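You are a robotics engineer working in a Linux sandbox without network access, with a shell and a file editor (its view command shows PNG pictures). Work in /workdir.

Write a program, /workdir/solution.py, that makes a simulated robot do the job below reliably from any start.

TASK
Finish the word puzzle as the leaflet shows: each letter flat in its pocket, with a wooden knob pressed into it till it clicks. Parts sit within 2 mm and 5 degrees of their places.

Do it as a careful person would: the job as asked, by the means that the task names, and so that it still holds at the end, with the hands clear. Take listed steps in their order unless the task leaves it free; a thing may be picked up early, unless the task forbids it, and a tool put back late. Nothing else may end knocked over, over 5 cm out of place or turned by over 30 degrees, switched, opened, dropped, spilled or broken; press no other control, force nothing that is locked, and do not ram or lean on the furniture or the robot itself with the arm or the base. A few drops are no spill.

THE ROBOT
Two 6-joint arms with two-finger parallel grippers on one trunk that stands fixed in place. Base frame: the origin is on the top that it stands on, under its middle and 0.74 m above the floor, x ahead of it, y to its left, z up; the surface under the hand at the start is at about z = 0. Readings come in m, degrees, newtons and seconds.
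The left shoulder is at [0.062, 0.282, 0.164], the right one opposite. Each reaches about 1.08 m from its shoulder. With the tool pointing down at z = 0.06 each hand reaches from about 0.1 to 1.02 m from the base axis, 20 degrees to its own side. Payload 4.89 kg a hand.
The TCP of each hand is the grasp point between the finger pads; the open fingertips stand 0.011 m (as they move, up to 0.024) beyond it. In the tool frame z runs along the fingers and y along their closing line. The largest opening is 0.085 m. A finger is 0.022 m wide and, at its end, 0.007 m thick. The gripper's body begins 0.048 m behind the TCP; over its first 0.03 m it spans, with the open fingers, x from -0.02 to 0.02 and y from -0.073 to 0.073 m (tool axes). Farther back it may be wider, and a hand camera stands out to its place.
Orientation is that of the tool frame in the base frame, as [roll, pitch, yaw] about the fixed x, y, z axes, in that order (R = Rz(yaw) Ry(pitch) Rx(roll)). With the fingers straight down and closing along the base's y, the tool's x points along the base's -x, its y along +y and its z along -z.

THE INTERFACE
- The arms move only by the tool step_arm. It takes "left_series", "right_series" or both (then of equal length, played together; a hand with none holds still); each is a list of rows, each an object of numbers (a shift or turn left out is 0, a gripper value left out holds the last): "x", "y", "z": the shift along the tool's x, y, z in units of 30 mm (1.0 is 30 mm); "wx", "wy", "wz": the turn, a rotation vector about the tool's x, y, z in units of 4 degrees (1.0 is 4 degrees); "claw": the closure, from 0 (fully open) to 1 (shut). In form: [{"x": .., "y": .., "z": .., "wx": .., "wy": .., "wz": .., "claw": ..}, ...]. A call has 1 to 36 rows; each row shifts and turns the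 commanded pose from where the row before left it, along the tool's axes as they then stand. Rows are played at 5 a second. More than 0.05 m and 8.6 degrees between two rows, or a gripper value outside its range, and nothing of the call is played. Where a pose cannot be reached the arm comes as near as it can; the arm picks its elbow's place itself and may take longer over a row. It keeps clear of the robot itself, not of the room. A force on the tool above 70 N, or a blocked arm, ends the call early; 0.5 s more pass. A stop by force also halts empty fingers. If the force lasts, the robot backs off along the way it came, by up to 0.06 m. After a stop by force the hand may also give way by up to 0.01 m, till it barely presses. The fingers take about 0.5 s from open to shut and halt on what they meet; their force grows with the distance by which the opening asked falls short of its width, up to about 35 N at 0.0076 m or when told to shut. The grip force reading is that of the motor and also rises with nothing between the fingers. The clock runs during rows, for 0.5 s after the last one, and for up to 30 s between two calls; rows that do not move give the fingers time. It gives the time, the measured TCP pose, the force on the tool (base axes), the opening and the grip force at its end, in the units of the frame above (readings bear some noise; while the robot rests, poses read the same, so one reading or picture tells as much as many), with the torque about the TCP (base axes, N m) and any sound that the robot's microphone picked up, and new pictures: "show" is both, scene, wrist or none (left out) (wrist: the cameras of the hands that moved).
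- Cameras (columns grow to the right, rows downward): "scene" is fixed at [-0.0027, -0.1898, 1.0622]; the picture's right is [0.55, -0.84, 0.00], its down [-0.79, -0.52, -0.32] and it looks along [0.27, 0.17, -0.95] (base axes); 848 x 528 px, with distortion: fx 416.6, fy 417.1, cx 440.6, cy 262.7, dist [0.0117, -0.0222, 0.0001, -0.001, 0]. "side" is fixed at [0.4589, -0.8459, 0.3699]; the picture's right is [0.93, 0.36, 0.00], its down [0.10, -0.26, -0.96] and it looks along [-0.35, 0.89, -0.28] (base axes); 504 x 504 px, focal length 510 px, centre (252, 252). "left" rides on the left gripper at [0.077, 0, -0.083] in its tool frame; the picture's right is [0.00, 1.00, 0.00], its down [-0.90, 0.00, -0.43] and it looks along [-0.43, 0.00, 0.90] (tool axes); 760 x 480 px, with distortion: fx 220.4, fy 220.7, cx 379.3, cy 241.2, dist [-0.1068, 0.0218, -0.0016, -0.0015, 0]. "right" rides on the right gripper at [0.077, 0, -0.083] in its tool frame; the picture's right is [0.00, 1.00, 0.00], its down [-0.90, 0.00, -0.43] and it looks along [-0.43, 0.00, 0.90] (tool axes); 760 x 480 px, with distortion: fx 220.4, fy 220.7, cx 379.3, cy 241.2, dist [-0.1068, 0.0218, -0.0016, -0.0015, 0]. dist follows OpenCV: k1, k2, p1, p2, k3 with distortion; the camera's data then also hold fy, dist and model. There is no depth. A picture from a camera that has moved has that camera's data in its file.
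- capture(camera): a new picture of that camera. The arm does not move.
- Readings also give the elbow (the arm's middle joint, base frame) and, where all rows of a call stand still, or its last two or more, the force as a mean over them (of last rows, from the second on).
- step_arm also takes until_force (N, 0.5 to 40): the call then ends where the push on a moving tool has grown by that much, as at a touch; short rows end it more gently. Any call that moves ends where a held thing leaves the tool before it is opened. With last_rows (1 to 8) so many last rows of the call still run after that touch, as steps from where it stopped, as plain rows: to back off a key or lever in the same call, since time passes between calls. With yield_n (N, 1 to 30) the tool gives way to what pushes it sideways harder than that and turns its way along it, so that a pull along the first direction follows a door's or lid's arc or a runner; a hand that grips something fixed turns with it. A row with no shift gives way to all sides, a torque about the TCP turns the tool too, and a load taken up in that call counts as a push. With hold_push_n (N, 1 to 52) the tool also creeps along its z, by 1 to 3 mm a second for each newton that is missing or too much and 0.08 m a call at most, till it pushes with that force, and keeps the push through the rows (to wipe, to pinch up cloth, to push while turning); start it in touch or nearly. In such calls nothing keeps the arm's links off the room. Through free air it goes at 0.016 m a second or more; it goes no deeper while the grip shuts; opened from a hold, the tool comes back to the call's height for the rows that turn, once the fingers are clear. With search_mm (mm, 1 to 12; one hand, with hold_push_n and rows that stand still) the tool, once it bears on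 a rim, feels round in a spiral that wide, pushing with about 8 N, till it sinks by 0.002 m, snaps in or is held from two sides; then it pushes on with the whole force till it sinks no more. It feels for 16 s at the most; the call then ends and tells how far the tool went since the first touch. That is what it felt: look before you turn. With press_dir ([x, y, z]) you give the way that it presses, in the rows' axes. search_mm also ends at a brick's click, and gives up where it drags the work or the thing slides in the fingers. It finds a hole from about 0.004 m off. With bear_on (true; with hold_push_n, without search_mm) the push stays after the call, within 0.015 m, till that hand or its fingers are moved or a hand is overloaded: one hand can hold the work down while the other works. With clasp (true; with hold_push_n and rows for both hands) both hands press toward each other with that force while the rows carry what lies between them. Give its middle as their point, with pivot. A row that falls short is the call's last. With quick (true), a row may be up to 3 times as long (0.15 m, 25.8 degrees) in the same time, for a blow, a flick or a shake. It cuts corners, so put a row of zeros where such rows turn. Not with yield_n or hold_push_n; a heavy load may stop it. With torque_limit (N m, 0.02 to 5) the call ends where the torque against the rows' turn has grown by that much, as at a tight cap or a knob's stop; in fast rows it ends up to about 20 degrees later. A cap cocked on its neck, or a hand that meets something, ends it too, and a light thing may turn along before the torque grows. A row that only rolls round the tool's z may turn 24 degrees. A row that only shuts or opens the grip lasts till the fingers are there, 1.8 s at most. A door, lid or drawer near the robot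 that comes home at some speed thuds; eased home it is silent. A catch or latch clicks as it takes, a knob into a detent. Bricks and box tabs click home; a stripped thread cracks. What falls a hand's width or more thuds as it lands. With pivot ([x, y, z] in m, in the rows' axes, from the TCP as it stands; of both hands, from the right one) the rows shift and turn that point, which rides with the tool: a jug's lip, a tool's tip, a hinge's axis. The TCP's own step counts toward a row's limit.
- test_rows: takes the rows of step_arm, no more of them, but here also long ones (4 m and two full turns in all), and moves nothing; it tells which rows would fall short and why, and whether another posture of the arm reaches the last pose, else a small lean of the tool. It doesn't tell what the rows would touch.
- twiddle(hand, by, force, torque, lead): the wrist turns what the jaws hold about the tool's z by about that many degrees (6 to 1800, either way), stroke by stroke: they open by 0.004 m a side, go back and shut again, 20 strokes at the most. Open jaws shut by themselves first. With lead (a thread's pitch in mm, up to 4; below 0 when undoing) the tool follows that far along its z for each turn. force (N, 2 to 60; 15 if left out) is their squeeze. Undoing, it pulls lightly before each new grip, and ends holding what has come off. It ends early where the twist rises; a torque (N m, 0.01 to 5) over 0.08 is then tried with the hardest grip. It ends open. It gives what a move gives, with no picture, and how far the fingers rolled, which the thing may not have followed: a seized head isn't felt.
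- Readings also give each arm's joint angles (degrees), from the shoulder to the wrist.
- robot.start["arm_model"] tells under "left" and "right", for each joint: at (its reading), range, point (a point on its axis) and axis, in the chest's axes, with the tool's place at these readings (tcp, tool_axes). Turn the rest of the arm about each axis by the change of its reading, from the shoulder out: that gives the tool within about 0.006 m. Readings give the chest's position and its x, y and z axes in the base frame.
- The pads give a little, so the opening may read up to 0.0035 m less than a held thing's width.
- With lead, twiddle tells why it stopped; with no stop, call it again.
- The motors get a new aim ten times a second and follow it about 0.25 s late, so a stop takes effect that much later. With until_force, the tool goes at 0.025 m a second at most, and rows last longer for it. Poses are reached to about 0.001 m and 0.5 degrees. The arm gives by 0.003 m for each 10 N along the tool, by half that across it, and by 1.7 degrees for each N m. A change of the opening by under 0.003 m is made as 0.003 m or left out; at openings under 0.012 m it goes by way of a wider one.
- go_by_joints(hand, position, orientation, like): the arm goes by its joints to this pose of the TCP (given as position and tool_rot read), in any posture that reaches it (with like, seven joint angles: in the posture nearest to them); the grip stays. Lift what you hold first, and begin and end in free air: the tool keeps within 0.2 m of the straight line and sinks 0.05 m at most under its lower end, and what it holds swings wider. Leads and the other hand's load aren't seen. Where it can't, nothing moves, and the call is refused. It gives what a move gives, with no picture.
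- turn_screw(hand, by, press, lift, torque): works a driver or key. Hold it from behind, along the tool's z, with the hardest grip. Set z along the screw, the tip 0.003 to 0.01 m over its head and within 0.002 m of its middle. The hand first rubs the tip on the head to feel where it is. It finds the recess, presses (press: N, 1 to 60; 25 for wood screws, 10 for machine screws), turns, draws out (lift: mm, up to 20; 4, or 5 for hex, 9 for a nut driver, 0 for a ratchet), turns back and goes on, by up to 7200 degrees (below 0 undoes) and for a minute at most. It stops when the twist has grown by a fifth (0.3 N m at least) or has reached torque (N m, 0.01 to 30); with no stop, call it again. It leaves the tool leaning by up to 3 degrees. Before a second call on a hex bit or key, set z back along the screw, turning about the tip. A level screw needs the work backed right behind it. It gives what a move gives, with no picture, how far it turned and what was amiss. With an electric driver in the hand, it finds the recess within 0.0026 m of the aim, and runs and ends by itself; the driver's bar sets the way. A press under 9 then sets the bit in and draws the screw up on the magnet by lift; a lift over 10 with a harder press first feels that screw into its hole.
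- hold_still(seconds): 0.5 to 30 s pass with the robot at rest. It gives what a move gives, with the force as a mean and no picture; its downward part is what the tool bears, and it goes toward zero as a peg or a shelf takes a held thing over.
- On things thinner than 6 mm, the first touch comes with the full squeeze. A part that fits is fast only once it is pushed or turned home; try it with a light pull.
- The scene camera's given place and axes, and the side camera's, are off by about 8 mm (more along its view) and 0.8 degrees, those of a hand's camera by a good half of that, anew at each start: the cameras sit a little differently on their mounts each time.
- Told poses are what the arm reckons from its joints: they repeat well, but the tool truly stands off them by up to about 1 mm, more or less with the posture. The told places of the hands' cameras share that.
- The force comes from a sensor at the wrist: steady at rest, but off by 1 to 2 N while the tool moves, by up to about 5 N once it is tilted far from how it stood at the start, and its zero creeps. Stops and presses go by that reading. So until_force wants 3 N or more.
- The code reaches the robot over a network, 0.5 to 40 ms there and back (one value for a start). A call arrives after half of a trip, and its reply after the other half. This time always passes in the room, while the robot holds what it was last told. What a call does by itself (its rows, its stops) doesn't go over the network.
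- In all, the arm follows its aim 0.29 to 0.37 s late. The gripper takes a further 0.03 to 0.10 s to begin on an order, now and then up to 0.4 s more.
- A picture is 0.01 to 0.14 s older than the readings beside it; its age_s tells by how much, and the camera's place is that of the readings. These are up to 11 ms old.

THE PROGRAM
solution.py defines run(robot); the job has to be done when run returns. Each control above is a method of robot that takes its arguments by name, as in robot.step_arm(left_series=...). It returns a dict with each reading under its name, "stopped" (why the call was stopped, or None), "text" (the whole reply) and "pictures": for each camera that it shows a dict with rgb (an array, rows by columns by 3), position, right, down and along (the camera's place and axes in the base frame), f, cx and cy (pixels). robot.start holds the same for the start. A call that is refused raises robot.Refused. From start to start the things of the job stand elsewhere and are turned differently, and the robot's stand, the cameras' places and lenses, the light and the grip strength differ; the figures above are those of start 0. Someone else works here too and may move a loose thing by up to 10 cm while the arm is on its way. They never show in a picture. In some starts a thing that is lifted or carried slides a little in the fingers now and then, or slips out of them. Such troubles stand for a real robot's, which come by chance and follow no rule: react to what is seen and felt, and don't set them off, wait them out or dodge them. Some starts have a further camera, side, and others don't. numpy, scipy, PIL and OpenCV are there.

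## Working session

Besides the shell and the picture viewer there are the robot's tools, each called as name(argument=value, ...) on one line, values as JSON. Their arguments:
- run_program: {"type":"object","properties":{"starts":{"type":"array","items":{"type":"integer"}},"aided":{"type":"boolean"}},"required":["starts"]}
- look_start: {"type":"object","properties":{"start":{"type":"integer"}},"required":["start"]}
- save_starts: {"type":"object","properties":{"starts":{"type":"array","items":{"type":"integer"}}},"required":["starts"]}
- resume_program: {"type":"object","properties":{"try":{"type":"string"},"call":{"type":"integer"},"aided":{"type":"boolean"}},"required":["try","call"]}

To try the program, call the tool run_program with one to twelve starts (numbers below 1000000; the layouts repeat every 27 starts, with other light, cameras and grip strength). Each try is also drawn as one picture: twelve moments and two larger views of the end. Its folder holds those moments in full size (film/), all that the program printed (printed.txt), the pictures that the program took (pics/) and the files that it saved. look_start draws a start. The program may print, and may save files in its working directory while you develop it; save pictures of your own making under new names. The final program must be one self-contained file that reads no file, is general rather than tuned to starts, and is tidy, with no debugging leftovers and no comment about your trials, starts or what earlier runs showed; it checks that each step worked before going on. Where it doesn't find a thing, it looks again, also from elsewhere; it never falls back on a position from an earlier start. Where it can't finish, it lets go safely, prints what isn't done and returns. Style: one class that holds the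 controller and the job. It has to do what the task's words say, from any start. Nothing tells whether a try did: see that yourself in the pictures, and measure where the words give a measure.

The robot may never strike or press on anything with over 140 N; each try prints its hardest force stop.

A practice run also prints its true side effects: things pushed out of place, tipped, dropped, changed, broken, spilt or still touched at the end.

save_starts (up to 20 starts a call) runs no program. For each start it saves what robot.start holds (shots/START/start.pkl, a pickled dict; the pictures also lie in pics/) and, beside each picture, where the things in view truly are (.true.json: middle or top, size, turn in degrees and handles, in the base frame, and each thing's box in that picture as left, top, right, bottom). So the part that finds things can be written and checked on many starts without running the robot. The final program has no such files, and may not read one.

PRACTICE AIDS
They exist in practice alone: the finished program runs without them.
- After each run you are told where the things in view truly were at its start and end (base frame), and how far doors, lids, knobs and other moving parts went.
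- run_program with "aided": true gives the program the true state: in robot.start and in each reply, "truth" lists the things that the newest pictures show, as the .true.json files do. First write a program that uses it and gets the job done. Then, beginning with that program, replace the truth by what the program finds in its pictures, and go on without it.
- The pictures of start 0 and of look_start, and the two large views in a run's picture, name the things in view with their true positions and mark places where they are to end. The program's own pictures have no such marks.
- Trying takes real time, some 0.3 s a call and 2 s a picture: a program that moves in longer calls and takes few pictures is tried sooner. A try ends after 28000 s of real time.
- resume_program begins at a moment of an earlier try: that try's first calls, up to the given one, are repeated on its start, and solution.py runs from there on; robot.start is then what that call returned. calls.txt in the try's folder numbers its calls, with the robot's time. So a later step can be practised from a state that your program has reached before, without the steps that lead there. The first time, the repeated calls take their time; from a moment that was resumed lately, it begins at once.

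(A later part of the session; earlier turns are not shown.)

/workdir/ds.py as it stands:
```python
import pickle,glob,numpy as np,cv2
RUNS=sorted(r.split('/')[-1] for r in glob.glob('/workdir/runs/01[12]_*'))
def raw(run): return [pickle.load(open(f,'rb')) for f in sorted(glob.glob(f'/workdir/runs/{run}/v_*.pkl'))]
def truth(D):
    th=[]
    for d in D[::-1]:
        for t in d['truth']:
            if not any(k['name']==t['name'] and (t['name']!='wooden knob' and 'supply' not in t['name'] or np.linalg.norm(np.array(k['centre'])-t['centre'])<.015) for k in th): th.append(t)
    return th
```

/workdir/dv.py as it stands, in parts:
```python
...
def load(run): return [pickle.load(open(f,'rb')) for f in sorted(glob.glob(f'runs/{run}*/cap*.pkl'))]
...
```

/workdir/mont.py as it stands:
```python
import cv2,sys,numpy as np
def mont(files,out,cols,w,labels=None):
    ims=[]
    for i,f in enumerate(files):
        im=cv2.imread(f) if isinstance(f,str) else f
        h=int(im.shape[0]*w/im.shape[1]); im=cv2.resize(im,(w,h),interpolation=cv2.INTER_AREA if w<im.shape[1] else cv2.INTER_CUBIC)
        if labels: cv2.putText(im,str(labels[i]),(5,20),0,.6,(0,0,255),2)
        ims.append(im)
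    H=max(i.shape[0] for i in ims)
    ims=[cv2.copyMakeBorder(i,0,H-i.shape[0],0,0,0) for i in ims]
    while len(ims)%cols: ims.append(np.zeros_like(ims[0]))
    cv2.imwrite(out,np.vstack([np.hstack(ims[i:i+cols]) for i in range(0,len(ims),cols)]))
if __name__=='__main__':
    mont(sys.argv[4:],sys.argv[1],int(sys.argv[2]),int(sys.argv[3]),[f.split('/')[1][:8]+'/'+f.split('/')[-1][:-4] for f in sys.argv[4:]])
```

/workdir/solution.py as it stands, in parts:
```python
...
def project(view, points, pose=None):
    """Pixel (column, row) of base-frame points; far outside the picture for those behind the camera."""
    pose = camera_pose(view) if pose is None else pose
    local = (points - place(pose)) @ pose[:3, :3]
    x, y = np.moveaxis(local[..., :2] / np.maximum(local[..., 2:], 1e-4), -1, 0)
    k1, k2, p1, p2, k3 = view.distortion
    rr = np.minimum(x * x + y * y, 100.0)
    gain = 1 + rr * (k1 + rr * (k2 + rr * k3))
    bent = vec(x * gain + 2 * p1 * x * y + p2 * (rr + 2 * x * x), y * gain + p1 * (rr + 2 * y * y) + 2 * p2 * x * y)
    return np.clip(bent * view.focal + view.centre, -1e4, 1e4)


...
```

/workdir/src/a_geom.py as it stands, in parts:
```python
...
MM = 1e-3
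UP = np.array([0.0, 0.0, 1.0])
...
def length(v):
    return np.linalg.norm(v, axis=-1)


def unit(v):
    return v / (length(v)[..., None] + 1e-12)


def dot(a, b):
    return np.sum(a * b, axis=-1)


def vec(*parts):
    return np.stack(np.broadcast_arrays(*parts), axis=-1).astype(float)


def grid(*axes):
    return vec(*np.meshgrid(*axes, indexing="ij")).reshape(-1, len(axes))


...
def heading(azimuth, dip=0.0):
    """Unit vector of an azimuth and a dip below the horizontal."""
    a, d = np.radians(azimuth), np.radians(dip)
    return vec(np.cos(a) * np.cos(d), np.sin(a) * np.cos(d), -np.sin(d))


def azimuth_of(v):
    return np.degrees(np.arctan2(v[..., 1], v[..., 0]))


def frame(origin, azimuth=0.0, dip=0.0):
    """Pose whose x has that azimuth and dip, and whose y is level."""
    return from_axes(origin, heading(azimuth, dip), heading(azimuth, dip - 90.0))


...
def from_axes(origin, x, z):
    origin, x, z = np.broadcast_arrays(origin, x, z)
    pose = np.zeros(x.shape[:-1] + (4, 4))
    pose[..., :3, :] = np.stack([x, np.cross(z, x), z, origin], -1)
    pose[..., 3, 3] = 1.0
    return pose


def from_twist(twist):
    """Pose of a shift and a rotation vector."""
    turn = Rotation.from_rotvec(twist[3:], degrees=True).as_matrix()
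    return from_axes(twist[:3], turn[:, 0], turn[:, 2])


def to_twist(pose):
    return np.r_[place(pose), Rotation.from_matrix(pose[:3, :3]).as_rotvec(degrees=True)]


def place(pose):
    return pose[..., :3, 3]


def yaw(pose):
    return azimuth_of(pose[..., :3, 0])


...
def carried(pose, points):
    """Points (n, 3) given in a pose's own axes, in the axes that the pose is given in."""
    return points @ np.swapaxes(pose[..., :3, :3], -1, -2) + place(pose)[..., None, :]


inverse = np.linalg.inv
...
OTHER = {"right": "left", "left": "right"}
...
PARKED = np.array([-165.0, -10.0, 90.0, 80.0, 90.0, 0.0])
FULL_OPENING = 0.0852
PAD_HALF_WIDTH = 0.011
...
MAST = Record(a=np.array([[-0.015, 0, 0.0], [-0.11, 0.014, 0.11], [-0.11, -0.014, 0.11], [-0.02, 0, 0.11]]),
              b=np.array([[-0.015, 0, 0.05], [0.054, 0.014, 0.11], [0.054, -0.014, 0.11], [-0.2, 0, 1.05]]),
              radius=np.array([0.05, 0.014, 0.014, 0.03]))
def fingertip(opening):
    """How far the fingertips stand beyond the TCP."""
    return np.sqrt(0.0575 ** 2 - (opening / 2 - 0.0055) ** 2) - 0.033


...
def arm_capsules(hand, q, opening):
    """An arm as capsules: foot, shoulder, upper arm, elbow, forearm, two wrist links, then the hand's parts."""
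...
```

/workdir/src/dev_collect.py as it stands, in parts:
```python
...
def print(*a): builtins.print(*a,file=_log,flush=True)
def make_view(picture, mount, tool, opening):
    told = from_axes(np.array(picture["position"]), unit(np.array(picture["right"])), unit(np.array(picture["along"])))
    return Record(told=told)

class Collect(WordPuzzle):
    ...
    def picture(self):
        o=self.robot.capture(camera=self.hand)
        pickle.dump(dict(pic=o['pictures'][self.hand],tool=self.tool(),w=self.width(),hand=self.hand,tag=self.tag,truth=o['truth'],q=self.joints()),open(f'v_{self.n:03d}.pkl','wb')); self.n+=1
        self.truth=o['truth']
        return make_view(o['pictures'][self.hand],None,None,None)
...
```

View /workdir/v/a.png

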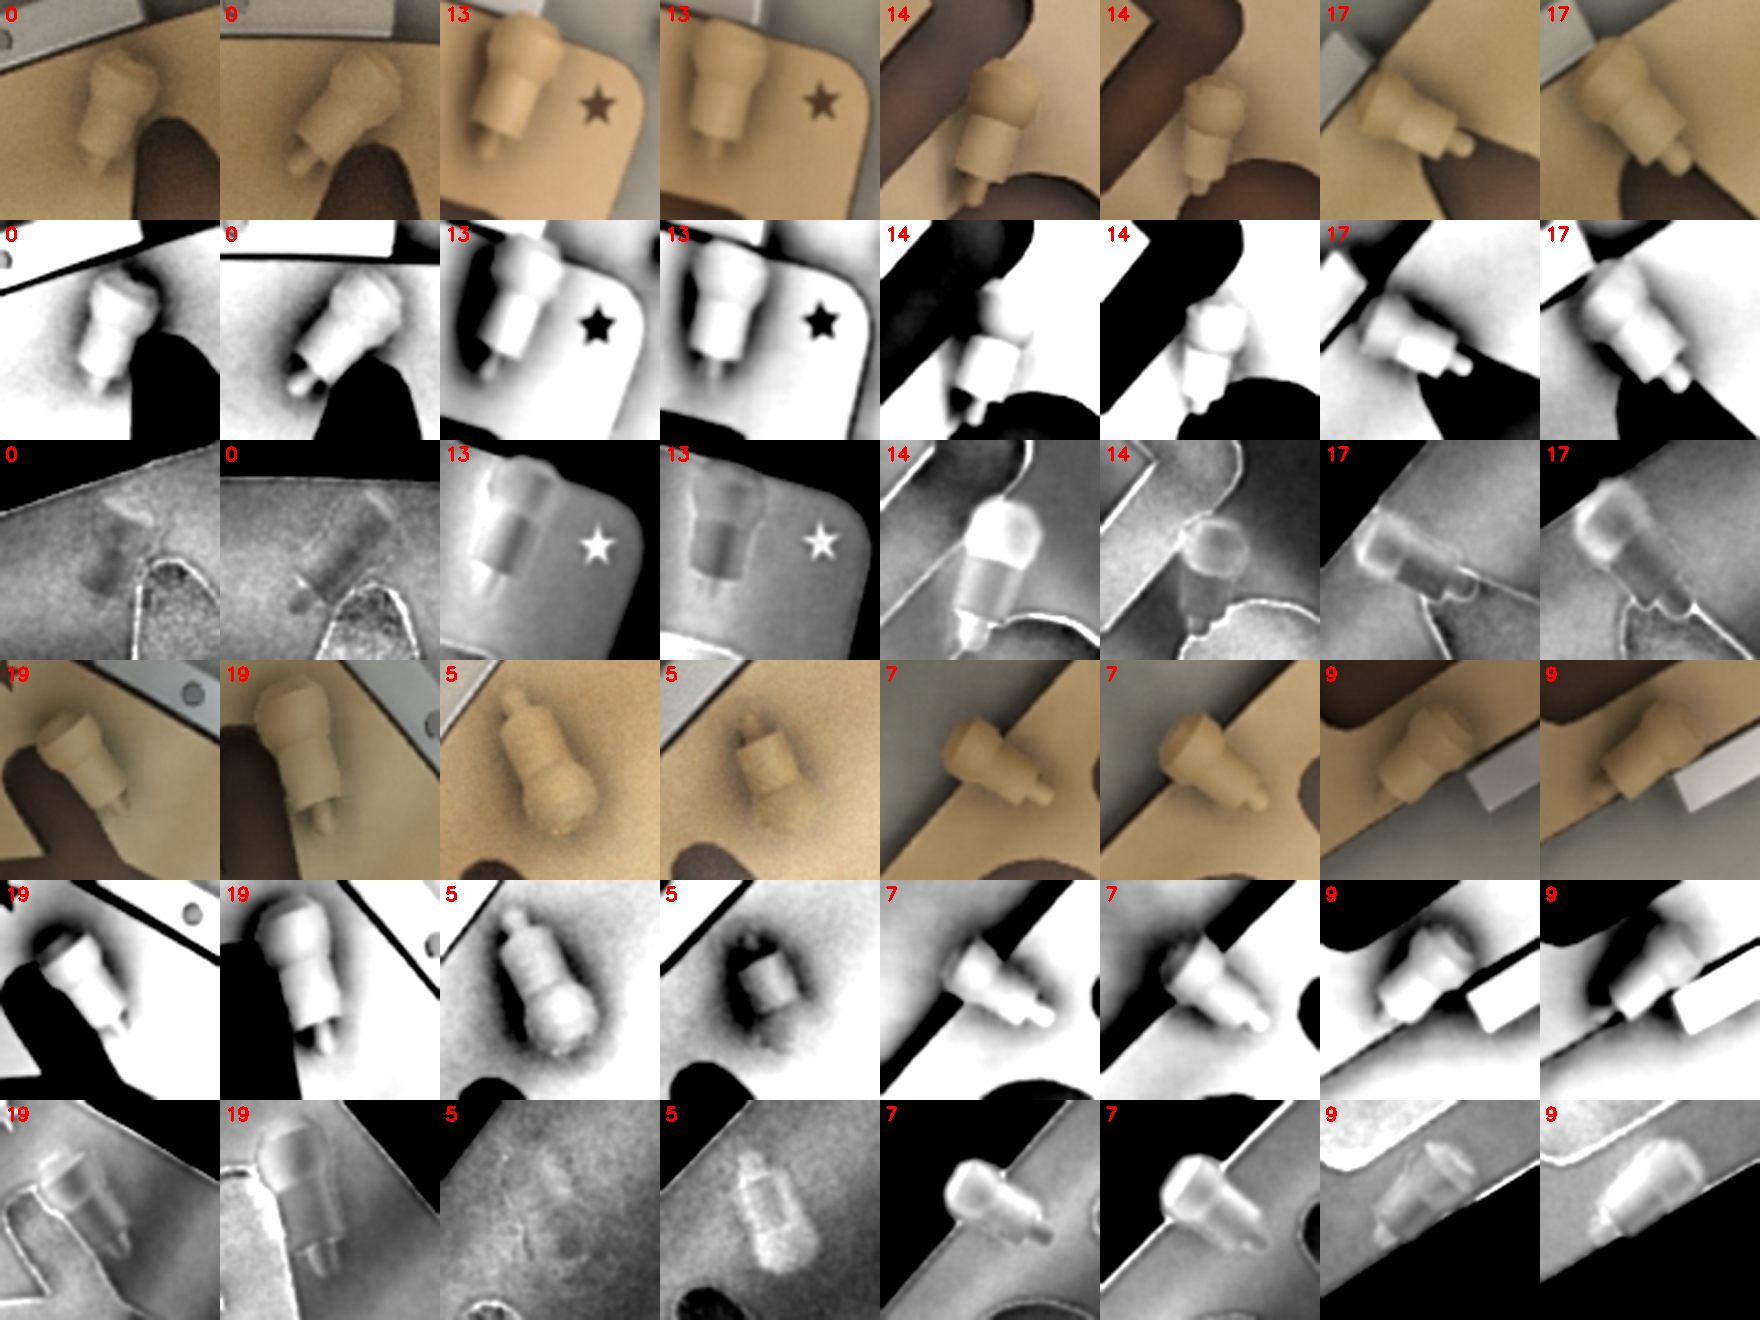

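```bash
cd /workdir
cat > src/b_shapes.py <<'E'


# ---------------------------------------------------------------- the puzzle's parts

WORD = "PLAY"
LETTER_THICKNESS = 11 * MM
STROKE_RADIUS = 7.75 * MM
POCKET_RADIUS = 9 * MM
POCKET_FLOOR = 5 * MM
BOARD_TOP = 11.2 * MM
BOARD_HALF = np.array([0.145, 0.055])
BLOCK_HALF = np.array([0.095, 0.022, 0.0086])
BOWL = np.radians(np.linspace(90, -90, 13))
STROKES = {"P": [[(0, -24.75), (0, 24.75), *vec(12.7 + 17.1 * np.cos(BOWL), 7.9 + 16.85 * np.sin(BOWL)), (0, -9)]],
           "L": [[(0, 24.75), (0, -24.75), (27.7, -24.75)]],
           "A": [[(-20.85, -24.75), (0, 24.75), (20.85, -24.75)], [(-16.3, -14), (16.3, -14)]],
           "Y": [[(-17.85, 24.75), (0, -2.2), (17.85, 24.75)], [(0, -2.2), (0, -24.75)]]}
STROKES = {name: [np.array(line) * MM for line in lines] for name, lines in STROKES.items()}
POCKET = {name: frame(vec(x * MM, 0, POCKET_FLOOR)) for name, x in zip(WORD, (-112.9, -48.85, 32.15, 96.1))}
HOLE = {name: vec(0, y * MM, LETTER_THICKNESS) for name, y in zip(WORD, (-5.9, -8.0, 14.1, -0.15))}

# A knob's origin is the middle of its head and its x points to the peg: (x, radius) of head, neck and peg.
KNOB_PROFILE = [np.array(rings) * MM for rings in ([(-5, 4.5), (-3.3, 6.8), (-1.2, 7.5), (1.2, 7.5), (5, 5.75)],
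                                                   [(5, 5.75), (17, 5.75)], [(17, 2.7), (21.8, 2.7), (23, 1.6)])]
HEAD_RADIUS = 7.5 * MM
PEG_TIP = 23 * MM
KNOB_RINGS = [np.concatenate([vec(x, *(r * heading(np.arange(0, 360, 15))[:, :2].T)) for x, r in rings])
              for rings in KNOB_PROFILE]
RESTING_DIP = 7.0


def stroke_outline(lines, radius, filled=False):
    """Closed outlines (n, 3) round strokes: anticlockwise outside, clockwise in holes."""
    pixel, middle = 0.1 * MM, np.array([1600, 700])
    canvas = np.zeros(2 * middle[::-1], np.uint8)
    cv2.polylines(canvas, [np.round(line / pixel + middle).astype(np.int32) for line in lines], False, 1)
    body = cv2.distanceTransform(1 - canvas, cv2.DIST_L2, cv2.DIST_MASK_PRECISE) <= radius / pixel + 0.5
    loops = cv2.findContours(body.astype(np.uint8), cv2.RETR_EXTERNAL if filled else cv2.RETR_LIST,
                             cv2.CHAIN_APPROX_NONE)[0]
    return [vec(*((loop[::-15, 0] - middle) * pixel).T, 0) for loop in loops]


def slab_outline(half, corner):
    return stroke_outline([np.array([[1, 1], [-1, 1], [-1, -1], [1, -1], [1, 1]]) * (half - corner)], corner, True)


def flat_shape(colour, loops, top, wall=0.0):
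    """A flat thing: the outlines of its top face, its height, and how far its colour goes down its walls."""
    return Record(colour=colour, loops=loops, top=top, wall=wall, points=np.concatenate(loops),
                  along=np.concatenate([unit(np.roll(loop, -1, 0) - np.roll(loop, 1, 0)) for loop in loops]))


def board_shape(empty_pockets):
    pockets = [stroke_outline(STROKES[name], POCKET_RADIUS, True)[0][::-1] + place(POCKET[name]) * [1, 1, 0]
               for name in empty_pockets]
    return flat_shape("wood", slab_outline(BOARD_HALF, 12 * MM) + pockets, BOARD_TOP)


SHAPES = {name: flat_shape(name, stroke_outline(STROKES[name], STROKE_RADIUS), LETTER_THICKNESS, LETTER_THICKNESS)
          for name in WORD}
SHAPES["block"] = flat_shape("brown", slab_outline(BLOCK_HALF[:2], 4 * MM), 2 * BLOCK_HALF[2], 2 * BLOCK_HALF[2])
SHAPES["knob"] = Record(colour="wood")


def contour(shape, pose, eye):
    """Points on a thing's contour as seen from an eye, and the outward normals square to the lines of sight."""
    eye = carried(inverse(pose), eye[None])[0]
    if shape is SHAPES["knob"]:
        points, along = knob_contour(eye)
    else:
        facing = dot(np.cross(shape.along, UP), eye - shape.points) > 0
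        points, along = shape.points + (shape.top - shape.wall * facing)[:, None] * UP, shape.along
    return carried(pose, points), unit(np.cross(along, eye - points)) @ pose[:3, :3].T


def knob_contour(eye):
    """Points and tangents round the hulls of head, neck and peg, without those that another of them covers."""
    sight = frame(eye, azimuth_of(eye), -np.degrees(np.arcsin(unit(eye)[2])))

    def flattened(points):
        local = (points - eye) @ sight[:3, :3]
        return (local[:, 1:] * length(eye) / MM / -local[:, :1]).astype(np.float32)

    corners = [rings[cv2.convexHull(flattened(rings), returnPoints=False)[:, 0]] for rings in KNOB_RINGS]
    points, along = [], []
    for hull in corners:
        loop = np.r_[hull, hull[:1]]
        run = np.r_[0, np.cumsum(length(np.diff(flattened(loop), axis=0)))]
        marks = vec(*(np.interp(np.arange(0, run[-1], 1.2), run, column) for column in loop.T))
        free = np.ones(len(marks), bool)
        for other in (flattened(other) for other in corners if other is not hull):
            edges, offsets = np.roll(other, -1, 0) - other, flattened(marks)[:, None] - other
            free &= (dot(offsets[..., ::-1] * [1, -1], unit(edges)) < -0.3).any(1)
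        points.append(marks[free])
        along.append(unit(np.roll(marks, -1, 0) - np.roll(marks, 1, 0))[free])
    return np.concatenate(points), np.concatenate(along)
E
cat > src/c_camera.py <<'E'


# ---------------------------------------------------------------- pictures

# Log ratios red/green and green/blue against the table top; then where the likeness ramps up and down, as shares
# of that colour: from grey toward it, beyond it, and aside from it.
COLOURS = {"P": ((1.05, -0.08), (0.3, 0.65), (2.0, 3.0), (0.25, 0.45)),
           "L": ((0.17, 1.1), (0.4, 0.7), (2.0, 3.0), (0.15, 0.3)),
           "A": ((-0.58, 0.63), (0.25, 0.65), (2.0, 3.0), (0.3, 0.55)),
           "Y": ((-0.37, -0.65), (0.25, 0.65), (2.0, 3.0), (0.3, 0.55)),
           "wood": ((0.14, 0.21), (0.25, 0.62), (1.7, 2.2), (0.28, 0.52)),
           "brown": ((0.28, 0.2), (0.3, 0.7), (1.6, 2.0), (0.15, 0.3))}
BALL = unit(np.delete(grid([-1, 0, 1], [-1, 0, 1], [-1, 0, 1]), 13, 0))


def ramp(value, start, end):
    return np.clip((value - start) / (end - start), 0, 1)


def make_view(picture, camera, covers):
    """A picture with its camera's data and the mask of what the robot's own convex pieces leave open."""
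    red, green, blue = cv2.split(np.log(cv2.GaussianBlur(picture["rgb"].astype(np.float32), (0, 0), 0.7) + 4))
    view = Record(told=from_axes(np.array(picture["position"]), unit(picture["right"]), unit(picture["along"])),
                  focal=np.array([picture["f"], picture.get("fy", picture["f"])]), camera=camera, layers={},
                  centre=np.array([picture["cx"], picture["cy"]]), distortion=picture.get("dist", np.zeros(5)),
                  tint=np.dstack([red - green, green - blue]), light=(red + green + blue) / 3, open=np.ones_like(red))
    for piece in covers:
        ahead = piece[unit(piece - place(view.told)) @ view.told[:3, 2] > 0.3]
        if len(ahead) > 2:
            cv2.fillConvexPoly(view.open, cv2.convexHull(project(view, ahead).astype(np.int32)), 0)
    view.open = cv2.erode(view.open, np.ones((5, 5)), borderValue=0)
    return view


def eye_pose(view):
    """Where the camera of a view stood: its told pose, corrected by its calibration."""
    return view.told @ view.camera.correction


def project(view, points):
    """Pixel (column, row) of base-frame points; far outside the picture for those behind the camera."""
    pose = eye_pose(view)
    local = (points - place(pose)) @ pose[:3, :3]
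    x, y = np.moveaxis(local[..., :2] / np.maximum(local[..., 2:], 1e-4), -1, 0)
    k1, k2, p1, p2, k3 = view.distortion
    rr = np.minimum(x * x + y * y, 100.0)
    gain = 1 + rr * (k1 + rr * (k2 + rr * k3))
    bent = vec(x * gain + 2 * p1 * x * y + p2 * (rr + 2 * x * x), y * gain + p1 * (rr + 2 * y * y) + 2 * p2 * x * y)
    return np.clip(bent * view.focal + view.centre, -1e4, 1e4).astype(np.float32)


def sample(image, pixels, method=cv2.INTER_LINEAR):
    return cv2.remap(image, pixels, None, method, borderMode=cv2.BORDER_REPLICATE)


def plane(centre, half, step):
    """A level grid (nx, ny, 3) about a point."""
    x, y = (np.arange(-round(size / step), round(size / step) + 1) * step for size in np.broadcast_to(half, 2))
    return centre + vec(x[:, None], y, 0)


def table_tint(views, points):
    """The commonest tint over points of the table: the white balance of a camera."""
    seen = [(view, project(view, points)) for view in views]
    tints = np.concatenate([sample(view.tint, pixels)[sample(view.open, pixels) > 0.9] for view, pixels in seen])
    tint = np.median(tints, 0)
    for radius in (0.15, 0.1, 0.06):
        tint = np.median(tints[length(tints - tint) < radius], 0)
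    return tint


def layers(view, colour):
    """How like a colour each pixel is, and an image that is higher on things of that colour than round them."""
    if colour not in view.layers:
        (a, b), toward, beyond, aside = COLOURS[colour]
        share, off = cv2.split(cv2.transform(view.tint - view.camera.white.astype(np.float32),
                                             np.array([[a, b], [b, -a]]) / (a * a + b * b)))
        like = ramp(share, *toward) * (1 - ramp(share, *beyond)) * (1 - ramp(np.abs(off), *aside))
        view.layers[colour] = like, like + view.light * (colour == "wood")
    return view.layers[colour]


# ---------------------------------------------------------------- finding and fitting things

SOFT_SLOPE = {"wood": 30.0}


def evidence(views, colour, points):
    """Over a level grid: the outflow of the views' saturated edge directions, and the likeness to a colour."""
    step = points[1, 0, 0] - points[0, 0, 0]
    total, weights = np.zeros(points.shape, np.float32), np.full(points.shape[:2], 1e-6, np.float32)
    for view in views:
        pixels, sight = project(view, points), place(eye_pose(view)) - points
        like, field = (sample(layer, pixels) for layer in layers(view, colour))
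        slope = np.dstack(np.gradient(cv2.GaussianBlur(field, (0, 0), 0.6), step))
        weight = sample(view.open, pixels) * (sight[..., 2] / dot(sight, sight)) ** 3
        total += weight[..., None] * np.dstack([slope / (length(slope)[..., None] + SOFT_SLOPE.get(colour, 60.0)), like])
        weights += weight
    total /= weights[..., None]
    return -np.gradient(total[..., 0], step, axis=0) - np.gradient(total[..., 1], step, axis=1), total[..., 2]


def stencil(loops, angle, step):
    """Outlines, turned by an angle and filled, as a grid of that step."""
    size = 2 * int(max(length(loop).max() for loop in loops) / step) + 5
    canvas = np.zeros((4 * size, 4 * size), np.float32)
    cv2.fillPoly(canvas, [np.round(carried(frame(0.0 * UP, angle), loop)[:, 1::-1] * 4 / step + 2 * size - 0.5)
                          .astype(np.int32) for loop in loops], 1)
    return cv2.resize(canvas, (size, size), interpolation=cv2.INTER_AREA)


def matches(outflow, like, points, loops, angles, least, count):
    """The best separate (score, point, angle) at which outlines fit the evidence over a grid."""
    step = points[1, 0, 0] - points[0, 0, 0]
    rim = sum(length(loop - np.roll(loop, 1, 0)).sum() for loop in loops)
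    image = (outflow * step ** 2 / rim + (like - 1) / stencil(loops, 0, step).sum()).astype(np.float32)
    scores = np.array([cv2.filter2D(image, -1, stencil(loops, angle, step), borderType=cv2.BORDER_REPLICATE)
                       for angle in angles])
    best = scores.max(0)
    window = 2 * int(6 * MM / step) + 1
    peaks = np.argwhere((best >= cv2.dilate(best, np.ones((window, window)))) & (best > least))
    found = [(best[i, j], points[i, j], angles[scores[:, i, j].argmax()]) for i, j in peaks]
    return sorted(found, key=lambda match: -match[0])[:count]


def edges(view, shape, pose, reach):
    """For the contour points that a view shows: how far out the nearest edge lies, and how clear it is."""
    eye = place(eye_pose(view))
    points, normals = contour(shape, pose, eye)
    pixel = length(points - eye) / view.focal[0]
    spacing = np.maximum(reach, 1.5 * pixel) / 8
    steps = np.arange(-10, 11)
    pixels = project(view, points[:, None] + (spacing[:, None] * steps)[..., None] * normals[:, None])
    profile = sample(layers(view, shape.colour)[1], pixels, cv2.INTER_CUBIC)
    slope = np.maximum(profile[:, :-4] + profile[:, 1:-3] - profile[:, 3:-1] - profile[:, 4:], 0) / (6 * spacing[:, None])
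    steps = steps[2:-2]
    clear = slope / (slope + SOFT_SLOPE.get(shape.colour, 60.0))
    peak = (clear * (1 - 0.3 * (steps / 8) ** 2)).argmax(1)
    near = slope ** 3 * (np.abs(steps - steps[peak, None]) * spacing[:, None] <= np.maximum(1.3 * pixel, spacing)[:, None] * 1.01)
    offset = dot(near, steps) / (near.sum(1) + 1e-9) * spacing
    shown = sample(view.open, pixels[:, 7:14]).min(1) > 0.9
    return Record(points=points[shown], normals=normals[shown], pixel=pixel[shown], offset=offset[shown],
                  clear=clear[np.arange(len(peak)), peak][shown], share=shown.mean(),
                  support=clear[:, 6:11].max(1)[shown])


def lever(pose, points, normals):
    """How a twist in a pose's axes moves points along their normals."""
    return np.c_[normals @ pose[:3, :3], np.cross(points - place(pose), normals) @ pose[:3, :3] * np.radians(1)]


FLAT = np.array([0.03, 0.03, 1e-6, 1e-3, 1e-3, 20.0])
LOOSE = np.array([0.01, 0.01, 0.01, 1e-3, 20.0, 30.0])
MOUNTING = np.array([0.005, 0.005, 0.005, 0.6, 0.6, 0.6])


def fit(views, shape, pose, freedom, reaches=(4, 3, 2, 1.5, 1.5), calibrate=False):
    """A pose moved onto the edges in the views, each of its six ways about as far as its freedom allows.

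    With calibrate, the correction of the views' camera is fitted along with it.
    """
    camera, start = views[0].camera, pose
    spread = np.r_[freedom, MOUNTING if calibrate else np.full(6, 1e-9)]
    for reach in reaches:
        moved = np.r_[to_twist(inverse(start) @ pose), to_twist(camera.correction) * calibrate] / spread
        rows, offsets, weights, scales = [], [], [], []
        for view in views:
            seen = edges(view, shape, pose, reach * MM)
            rows.append(np.c_[lever(pose, seen.points, seen.normals), -lever(eye_pose(view), seen.points, seen.normals)])
            offsets.append(seen.offset)
            weights.append(seen.clear ** 2 / seen.pixel ** 2 * 2)
            scales.append(np.maximum(seen.pixel * 0.7, reach * MM / 4))
        rows, offsets, weights, scales = (np.concatenate(a) for a in (rows, offsets, weights, scales))
        rows, change = rows * spread, np.zeros(12)
        for _ in range(4):
            trust = weights / (1 + ((offsets - rows @ change) / (scales * 2)) ** 2) ** 2
            change = np.linalg.solve((rows.T * trust) @ rows + np.eye(12), (rows.T * trust) @ offsets - moved)
        pose = pose @ from_twist(change[:6] * spread[:6])
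        if calibrate:
            camera.correction = camera.correction @ from_twist(change[6:] * spread[6:])
    return pose


def agreement(views, shape, pose):
    """From 0 to 1, how well the views bear a pose out, the nearer ones counting more."""
    score, total = 0.0, 1e-9
    for view in views:
        seen = edges(view, shape, pose, 1.5 * MM)
        if seen.share > 0.3:
            inside = project(view, (seen.points - seen.normals * 2.2 * MM)[None])
            weight = seen.share / seen.pixel.mean() ** 3
            score += weight * (seen.support * sample(layers(view, shape.colour)[0], inside)[0]).mean()
            total += weight
    return score / total


def find_flat(views, shape, centre, half, step, turn_step=10):
    """The likeliest (agreement, pose) of a flat thing that lies within a half size of a point."""
    points = plane(centre + shape.top * UP, half, step)
    found = matches(*evidence(views, shape.colour, points), points, shape.loops, np.arange(0, 360, turn_step), -0.4, 3)
    poses = [fit(views, shape, frame(point - shape.top * UP, angle), FLAT) for _, point, angle in found]
    return max(((agreement(views, shape, pose), pose) for pose in poses), key=lambda pair: pair[0], default=(0.0, None))
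E
cat > pv.py <<'E'
# perception dev helpers
from ds import *
import importlib,time
from mont import mont
src=''.join(open(f'/workdir/src/{p}.py').read() for p in ('a_geom','b_shapes','c_camera','d_find') if __import__('os').path.exists(f'/workdir/src/{p}.py'))
exec(compile(src,'src','exec'))
np.set_printoptions(precision=2,suppress=True,linewidth=200)
def covers_of(hand,q,w,tool):
    pieces=[]
    own=arm_capsules(hand,q,w); oth=arm_capsules(OTHER[hand],PARKED,FULL_OPENING)
    for body,some in ((MAST,np.s_[:]),(own,np.s_[:5]),(oth,np.s_[:5])):
        ends=np.linspace(body.a[some],body.b[some],5,axis=1)
        balls=ends[:,:,None]+body.radius[some,None,None,None]*BALL
        pieces+=list(np.concatenate([balls[:,:-1],balls[:,1:]],2).reshape(-1,52,3))
    return pieces+[carried(tool,p) for p in hand_pieces(w)]
def views_of(run):
    D=raw(run); cam=Record(correction=np.eye(4),white=None)
    V=[]
    for d in D:
        v=make_view(d['pic'],cam,covers_of(d['hand'],d['q'],d['w'],d['tool'])); v.d=d; V.append(v)
    cam.white=table_tint(V[:3],plane(vec(.25,.1,0),(.25,.4),.005))
    return V,truth(D)
def draw(v,items,im=None,z=1):
    im=v.d['pic']['rgb'][...,::-1].copy() if im is None else im
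    if z!=1: im=cv2.resize(im,None,fx=z,fy=z,interpolation=cv2.INTER_CUBIC)
    for sh,pose in items:
        for u in project(v,contour(sh,pose,place(eye_pose(v)))[0]):
            cv2.circle(im,tuple(np.round((u+.5)*z-.5).astype(int)),0 if z<3 else 1,(255,0,255),-1)
    return im
def crop(v,im,p,r,z=1):
    u,w=((project(v,p)+.5)*z).astype(int); r*=z
    im=cv2.copyMakeBorder(im,r,r,r,r,0); u=np.clip(u,0,im.shape[1]-2*r); w=np.clip(w,0,im.shape[0]-2*r)
    return im[w:w+2*r,u:u+2*r].copy()
E
cat > src/d_find.py <<'E'


def hand_pieces(opening):
    """Convex pieces, in the tool's axes, that cover what a hand's camera sees of that hand."""
    half, tip, across = opening / 2, fingertip(opening), [-0.0125, 0.0125]
    pad = grid([-PAD_HALF_WIDTH, PAD_HALF_WIDTH], [half, half + 0.008], [tip, tip - 0.038])
    link = np.r_[grid(across, [half, half + 0.022], [tip - 0.038]), grid([-0.02, 0.02], [0.004, 0.04 + 0.8 * half], [-0.085])]
    body = np.r_[grid([-0.02, 0.02], [-0.025, 0.025], [-0.045]), grid([-0.038, 0.038], [-0.04, 0.04], [-0.08])]
    return [body] + [piece * [1, side, 1] for piece in (pad, link) for side in (-1, 1)]
E
python - <<'E'
from pv import *
t=time.time();V,T=views_of('011_start8');print(time.time()-t,V[0].camera.white)
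ims=[]
for i in (0,2,3,6,12,17):
    v=V[i];im=v.d['pic']['rgb'][...,::-1].copy(); im[cv2.Canny((v.open*255).astype(np.uint8),50,100)>0]=(0,255,0); ims.append(im)
for i in (0,2,3):
    v=V[i]; ims.append((np.dstack([layers(v,'Y')[0]+layers(v,'wood')[0]*.7,layers(v,'A')[0]+layers(v,'L')[0]+layers(v,'wood')[0]*.7+layers(v,'brown')[0]*.25,layers(v,'P')[0]+layers(v,'L')[0]+layers(v,'wood')[0]*.7+layers(v,'brown')[0]*.5]).clip(0,1)*255).astype(np.uint8))
mont(ims,'v/a.png',3,640)
E
```

```text
0.2773900032043457 [0.15 0.16]
```

View /workdir/v/a.png

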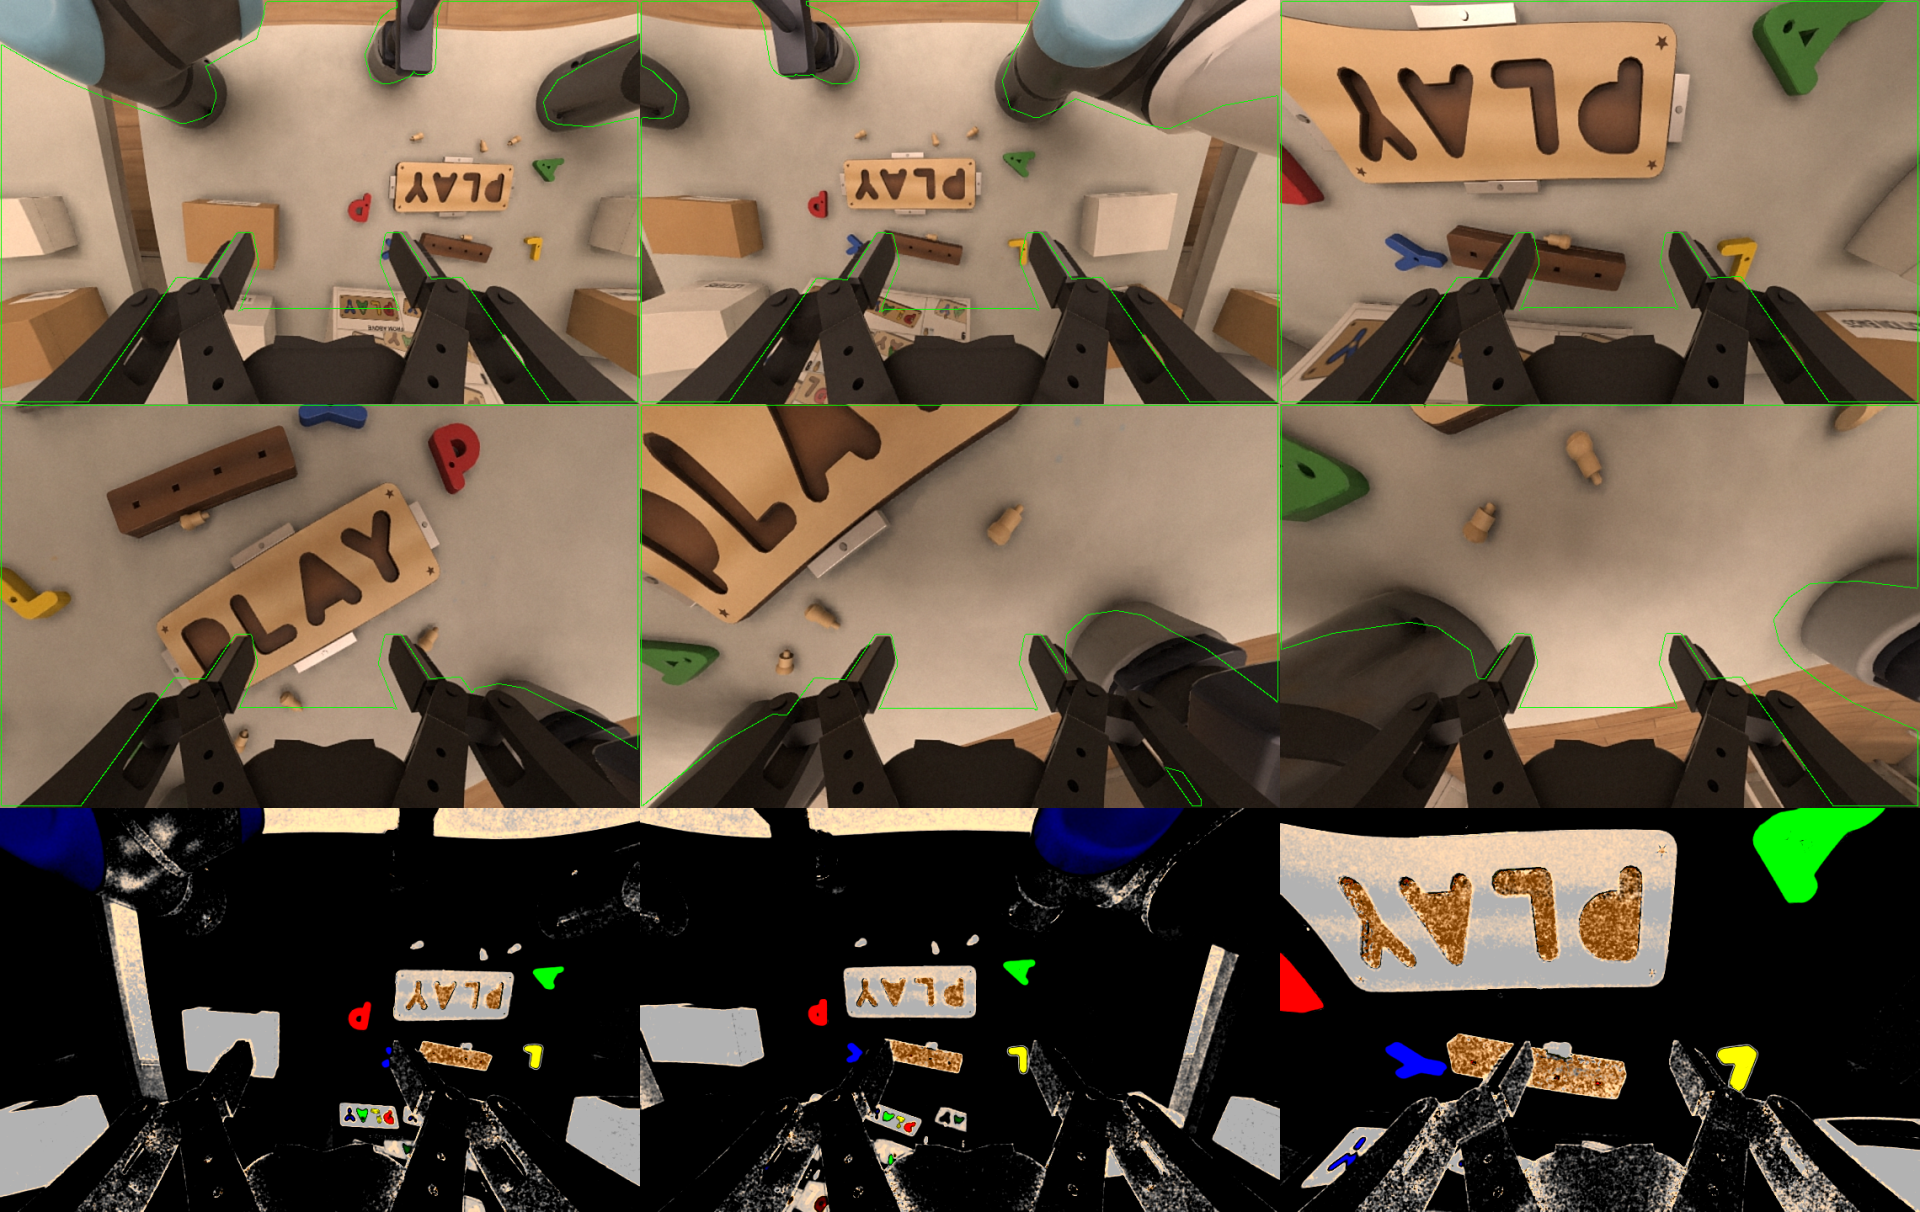

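```bash
cd /workdir && python - <<'E'
s=open('src/c_camera.py').read()
s=s.replace("like = ramp(share, *toward) * (1 - ramp(share, *beyond)) * (1 - ramp(np.abs(off), *aside))",
"off = np.abs(cv2.GaussianBlur(off, (0, 0), 1.2))\n        like = ramp(share, *toward) * (1 - ramp(share, *beyond)) * (1 - ramp(off, *aside))")
s=s.replace('view.layers[colour] = like, like + view.light * (colour == "wood")','view.layers[colour] = like, like + view.light * {"wood": 1, "brown": -1}.get(colour, 0)')
s=s.replace('"brown": ((0.28, 0.2), (0.3, 0.7), (1.6, 2.0), (0.15, 0.3))','"brown": ((0.28, 0.2), (0.3, 0.7), (1.6, 2.0), (0.25, 0.45))')
open('src/c_camera.py','w').write(s)
s=open('src/d_find.py').read()
s=s.replace("[half, half + 0.022], [tip - 0.038]), grid([-0.02, 0.02], [0.004, 0.04 + 0.8 * half], [-0.085])]","[half, half + 0.032], [tip - 0.04]), grid([-0.02, 0.02], [0.004, 0.06 + 0.8 * half], [-0.085])]").replace("[-0.025, 0.025], [-0.045])","[-0.025, 0.025], [-0.052])")
open('src/d_find.py','w').write(s)
E
cat > t1.py <<'E'
from pv import *
BOARD=board_shape(WORD)
out={}
for run in RUNS:
    V,T=views_of(run); t=time.time()
    a,B=find_flat(V[:3],BOARD,vec(.25,.1,0),(.3,.45),4*MM,6); t1=time.time()-t
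    tb=[k for k in T if 'board' in k['name']][0]
    o=f"{run[9:]} survey {a:.2f} {(place(B)-tb['centre'])[:2]*1e3} {yaw(B):.1f} t{t1:.1f}"
    a,B=find_flat(V[3:4],BOARD,place(B),(.17,.17),2.5*MM,4)
    for n in range(4,9):
        B=fit(V[3:n],BOARD,B,FLAT,(8,5,3,2) if n<8 else (8,5,3,2,1.5,1.5),True)
    c=to_twist(V[0].camera.correction)
    res=[np.median(np.abs((e:=edges(v,BOARD,B,1.5*MM)).offset/e.pixel)) for v in V[:8]]
    print(o,f"| {agreement(V[3:8],BOARD,B):.2f}",(place(B)-tb['centre'])[:2]*1e3,f"{yaw(B):.2f}",c[:3]*1e3,c[3:],np.array(res),f't{time.time()-t:.1f}')
    out[run]=(V[0].camera.correction,B)
pickle.dump(out,open('cal.pkl','wb'))
E
python t1.py
```

```text
0 survey 0.90 [ 3.1  -0.31] -90.1 t0.3 | 0.96 [ 1.26 -0.7 ] -89.97 [ 1.09 -2.78 -0.81] [-0.24 -0.19 -0.17] [0.49 0.43 0.47 0.32 0.35 0.41 0.37 0.35] t0.9
11 survey 0.78 [-1.98  4.06] -90.5 t0.4 | 0.96 [ 0.02 -0.28] -89.93 [-6.27  0.11 -7.17] [-0.49  0.28 -0.43] [0.63 0.46 0.44 0.28 0.31 0.42 0.34 0.41] t1.0
18 survey 0.89 [-4.71 -6.81] -90.2 t0.4 | 0.96 [-0.58 -0.05] -90.07 [4.42 2.8  3.33] [-0.22  0.17 -0.18] [0.56 0.52 0.5  0.28 0.37 0.46 0.35 0.38] t1.0
8 survey 0.89 [-6.72  0.98] -89.8 t0.3 | 0.97 [-1.21 -0.09] -90.05 [-1.07  4.82  4.93] [ 0.09 -0.05  0.27] [0.4  0.5  0.41 0.27 0.27 0.41 0.36 0.28] t0.9
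13 survey 0.87 [ -3.57 -10.94] -90.2 t0.3 | 0.94 [1.21 0.27] -90.14 [8.76 2.04 3.74] [-0.26  0.19  0.  ] [0.7  0.66 0.59 0.52 0.42 0.58 0.48 0.48] t0.9
14 survey 0.90 [ 9.34 -2.07] -90.0 t0.3 | 0.96 [-0.03 -0.54] -90.08 [-0.19 -5.46  1.58] [0.79 0.11 0.17] [0.46 0.52 0.47 0.28 0.31 0.37 0.34 0.39] t0.8
17 survey 0.86 [ 3.62 -0.09] -89.9 t0.3 | 0.95 [-0.21  1.47] -89.95 [ 2.09 -0.78  3.99] [ 0.63 -0.11  0.04] [0.47 0.57 0.5  0.32 0.34 0.41 0.36 0.38] t0.8
19 survey 0.87 [-1.21 -4.86] -89.6 t0.3 | 0.97 [ 0.92 -0.09] -90.02 [ 4.58 -0.26  1.76] [-0.22 -0.1   0.5 ] [0.45 0.39 0.38 0.23 0.25 0.32 0.31 0.28] t0.8
21 survey 0.83 [-2.49  6.37] -90.1 t0.3 | 0.96 [-0.62  0.27] -90.10 [-4.15 -1.12  5.14] [-0.29 -0.38 -0.15] [0.49 0.56 0.5  0.3  0.34 0.46 0.39 0.35] t0.8
22 survey 0.90 [-2.91 -6.84] -89.9 t0.3 | 0.96 [ 0.71 -0.03] -90.03 [6.07 2.99 3.65] [ 0.11 -0.03  0.14] [0.48 0.38 0.43 0.27 0.26 0.38 0.3  0.28] t0.8
23 survey 0.84 [2.55 0.04] -89.9 t0.3 | 0.96 [0.56 0.26] -89.90 [-2.28  0.99 -3.5 ] [0.28 0.25 0.01] [0.53 0.48 0.38 0.37 0.37 0.46 0.36 0.38] t0.8
26 survey 0.90 [2.79 2.61] -90.1 t0.3 | 0.96 [-0.74 -0.32] -90.13 [-5.26 -3.82  0.89] [-0.09  0.1   0.2 ] [0.57 0.56 0.34 0.32 0.32 0.44 0.38 0.4 ] t0.9
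5 survey 0.84 [ 0.71 -3.45] -90.1 t0.3 | 0.96 [ 0.19 -1.01] -90.13 [ 1.21 -1.33  5.29] [0.13 0.17 0.04] [0.47 0.47 0.36 0.37 0.32 0.39 0.32 0.29] t0.9
57 survey 0.81 [-0.38 -6.93] -89.7 t0.3 | 0.96 [ 1.02 -0.57] -89.95 [2.28 0.82 3.75] [0.01 0.35 0.64] [0.38 0.37 0.41 0.28 0.3  0.37 0.31 0.3 ] t0.9
7 survey 0.85 [-1.3  -2.49] -89.9 t0.3 | 0.95 [-0.7  -0.26] -89.98 [-2.55  1.41 -2.85] [-0.06  0.47  0.16] [0.53 0.5  0.32 0.26 0.37 0.42 0.35 0.38] t0.9
9 survey 0.90 [-1.28 -3.71] -89.9 t0.3 | 0.96 [0.76 0.08] -90.11 [2.36 1.87 2.72] [ 0.09 -0.03  0.37] [0.57 0.52 0.47 0.31 0.32 0.45 0.34 0.38] t0.8
```

```bash
cd /workdir && cat > t2.py <<'E'
from pv import *
BOARD=board_shape(WORD); C=pickle.load(open('cal.pkl','rb'))
R=[]
for run in RUNS:
    V,T=views_of(run); V[0].camera.correction,B=C[run]
    for v in V[3:8]:
        e=edges(v,BOARD,B,1.5*MM); P=carried(inverse(B),e.points)*1e3; N=e.normals@B[:3,:3]
        facing=e.normals[:,2]<0
        R.append(np.c_[P[:,:2],N[:,:2],facing,e.offset/e.pixel,e.offset*1e3,e.clear])
R=np.concatenate(R); R=R[R[:,7]>.7]
outer=(np.abs(R[:,0])>140)|(np.abs(R[:,1])>48)
corner=(np.abs(R[:,0])>138)&(np.abs(R[:,1])>48)
for n,m in (('long',outer&(np.abs(R[:,0])<130)),('short',outer&(np.abs(R[:,1])<40)),('corner',corner),('P',~outer&(R[:,0]<-66)),('L',~outer&(R[:,0]>-66)&(R[:,0]<-5)),('A',~outer&(R[:,0]>-5)&(R[:,0]<65)),('Y',~outer&(R[:,0]>65))):
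    print(n,[f"{np.median(R[m&(R[:,4]==f),5]):.2f}px sd {R[m&(R[:,4]==f),5].std():.2f}" for f in (0,1)], 'by nx',[f"{np.median(R[m&(R[:,2]*s>.5),6]):.2f}" for s in(-1,1) if (m&(R[:,2]*s>.5)).any()],'ny',[f"{np.median(R[m&(R[:,3]*s>.5),6]):.2f}" for s in(-1,1) if (m&(R[:,3]*s>.5)).any()])
im=np.full((130*6,310*6,3),255,np.uint8)
key=np.round(R[:,:2],2); u,inv=np.unique(key,axis=0,return_inverse=True)
for i,p in enumerate(u):
    r=R[inv==i]; n=unit(r[:,2:4].mean(0)); q=p+n*np.median(r[:,6])*8
    f=lambda p:(int((p[0]+155)*6),int((65-p[1])*6))
    cv2.line(im,f(p),f(q),(0,0,255),1); cv2.circle(im,f(p),1,(0,0,0),-1)
cv2.imwrite('v/a.png',im)
E
python t2.py
```

```text
long ['0.17px sd 0.29', 'nanpx sd nan'] by nx [] ny ['0.08', '0.25']
short ['-0.00px sd 0.30', 'nanpx sd nan'] by nx ['-0.02', '0.01'] ny []
corner ['-0.18px sd 0.22', 'nanpx sd nan'] by nx ['-0.19', '-0.18'] ny ['-0.18', '-0.23']
P ['0.57px sd 0.25', '0.50px sd 0.29'] by nx ['0.48', '0.54'] ny ['0.49', '0.35']
L ['0.67px sd 0.26', '0.42px sd 0.32'] by nx ['0.49', '0.46'] ny ['0.56', '0.12']
A ['0.57px sd 0.25', '0.35px sd 0.26'] by nx ['0.36', '0.38'] ny ['0.52', '0.20']
Y ['0.59px sd 0.24', '0.55px sd 0.27'] by nx ['0.54', '0.54'] ny ['0.56', '0.47']
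numpy/_core/fromnumeric.py:3860: RuntimeWarning: Mean of empty slice.
  return _methods._mean(a, axis=axis, dtype=dtype,
numpy/_core/_methods.py:144: RuntimeWarning: invalid value encountered in scalar divide
  ret = ret.dtype.type(ret / rcount)
numpy/_core/_methods.py:222: RuntimeWarning: Degrees of freedom <= 0 for slice
  ret = _var(a, axis=axis, dtype=dtype, out=out, ddof=ddof,
numpy/_core/_methods.py:180: RuntimeWarning: invalid value encountered in divide
  arrmean = um.true_divide(arrmean, div, out=arrmean,
numpy/_core/_methods.py:214: RuntimeWarning: invalid value encountered in scalar divide
  ret = ret.dtype.type(ret / rcount)
```

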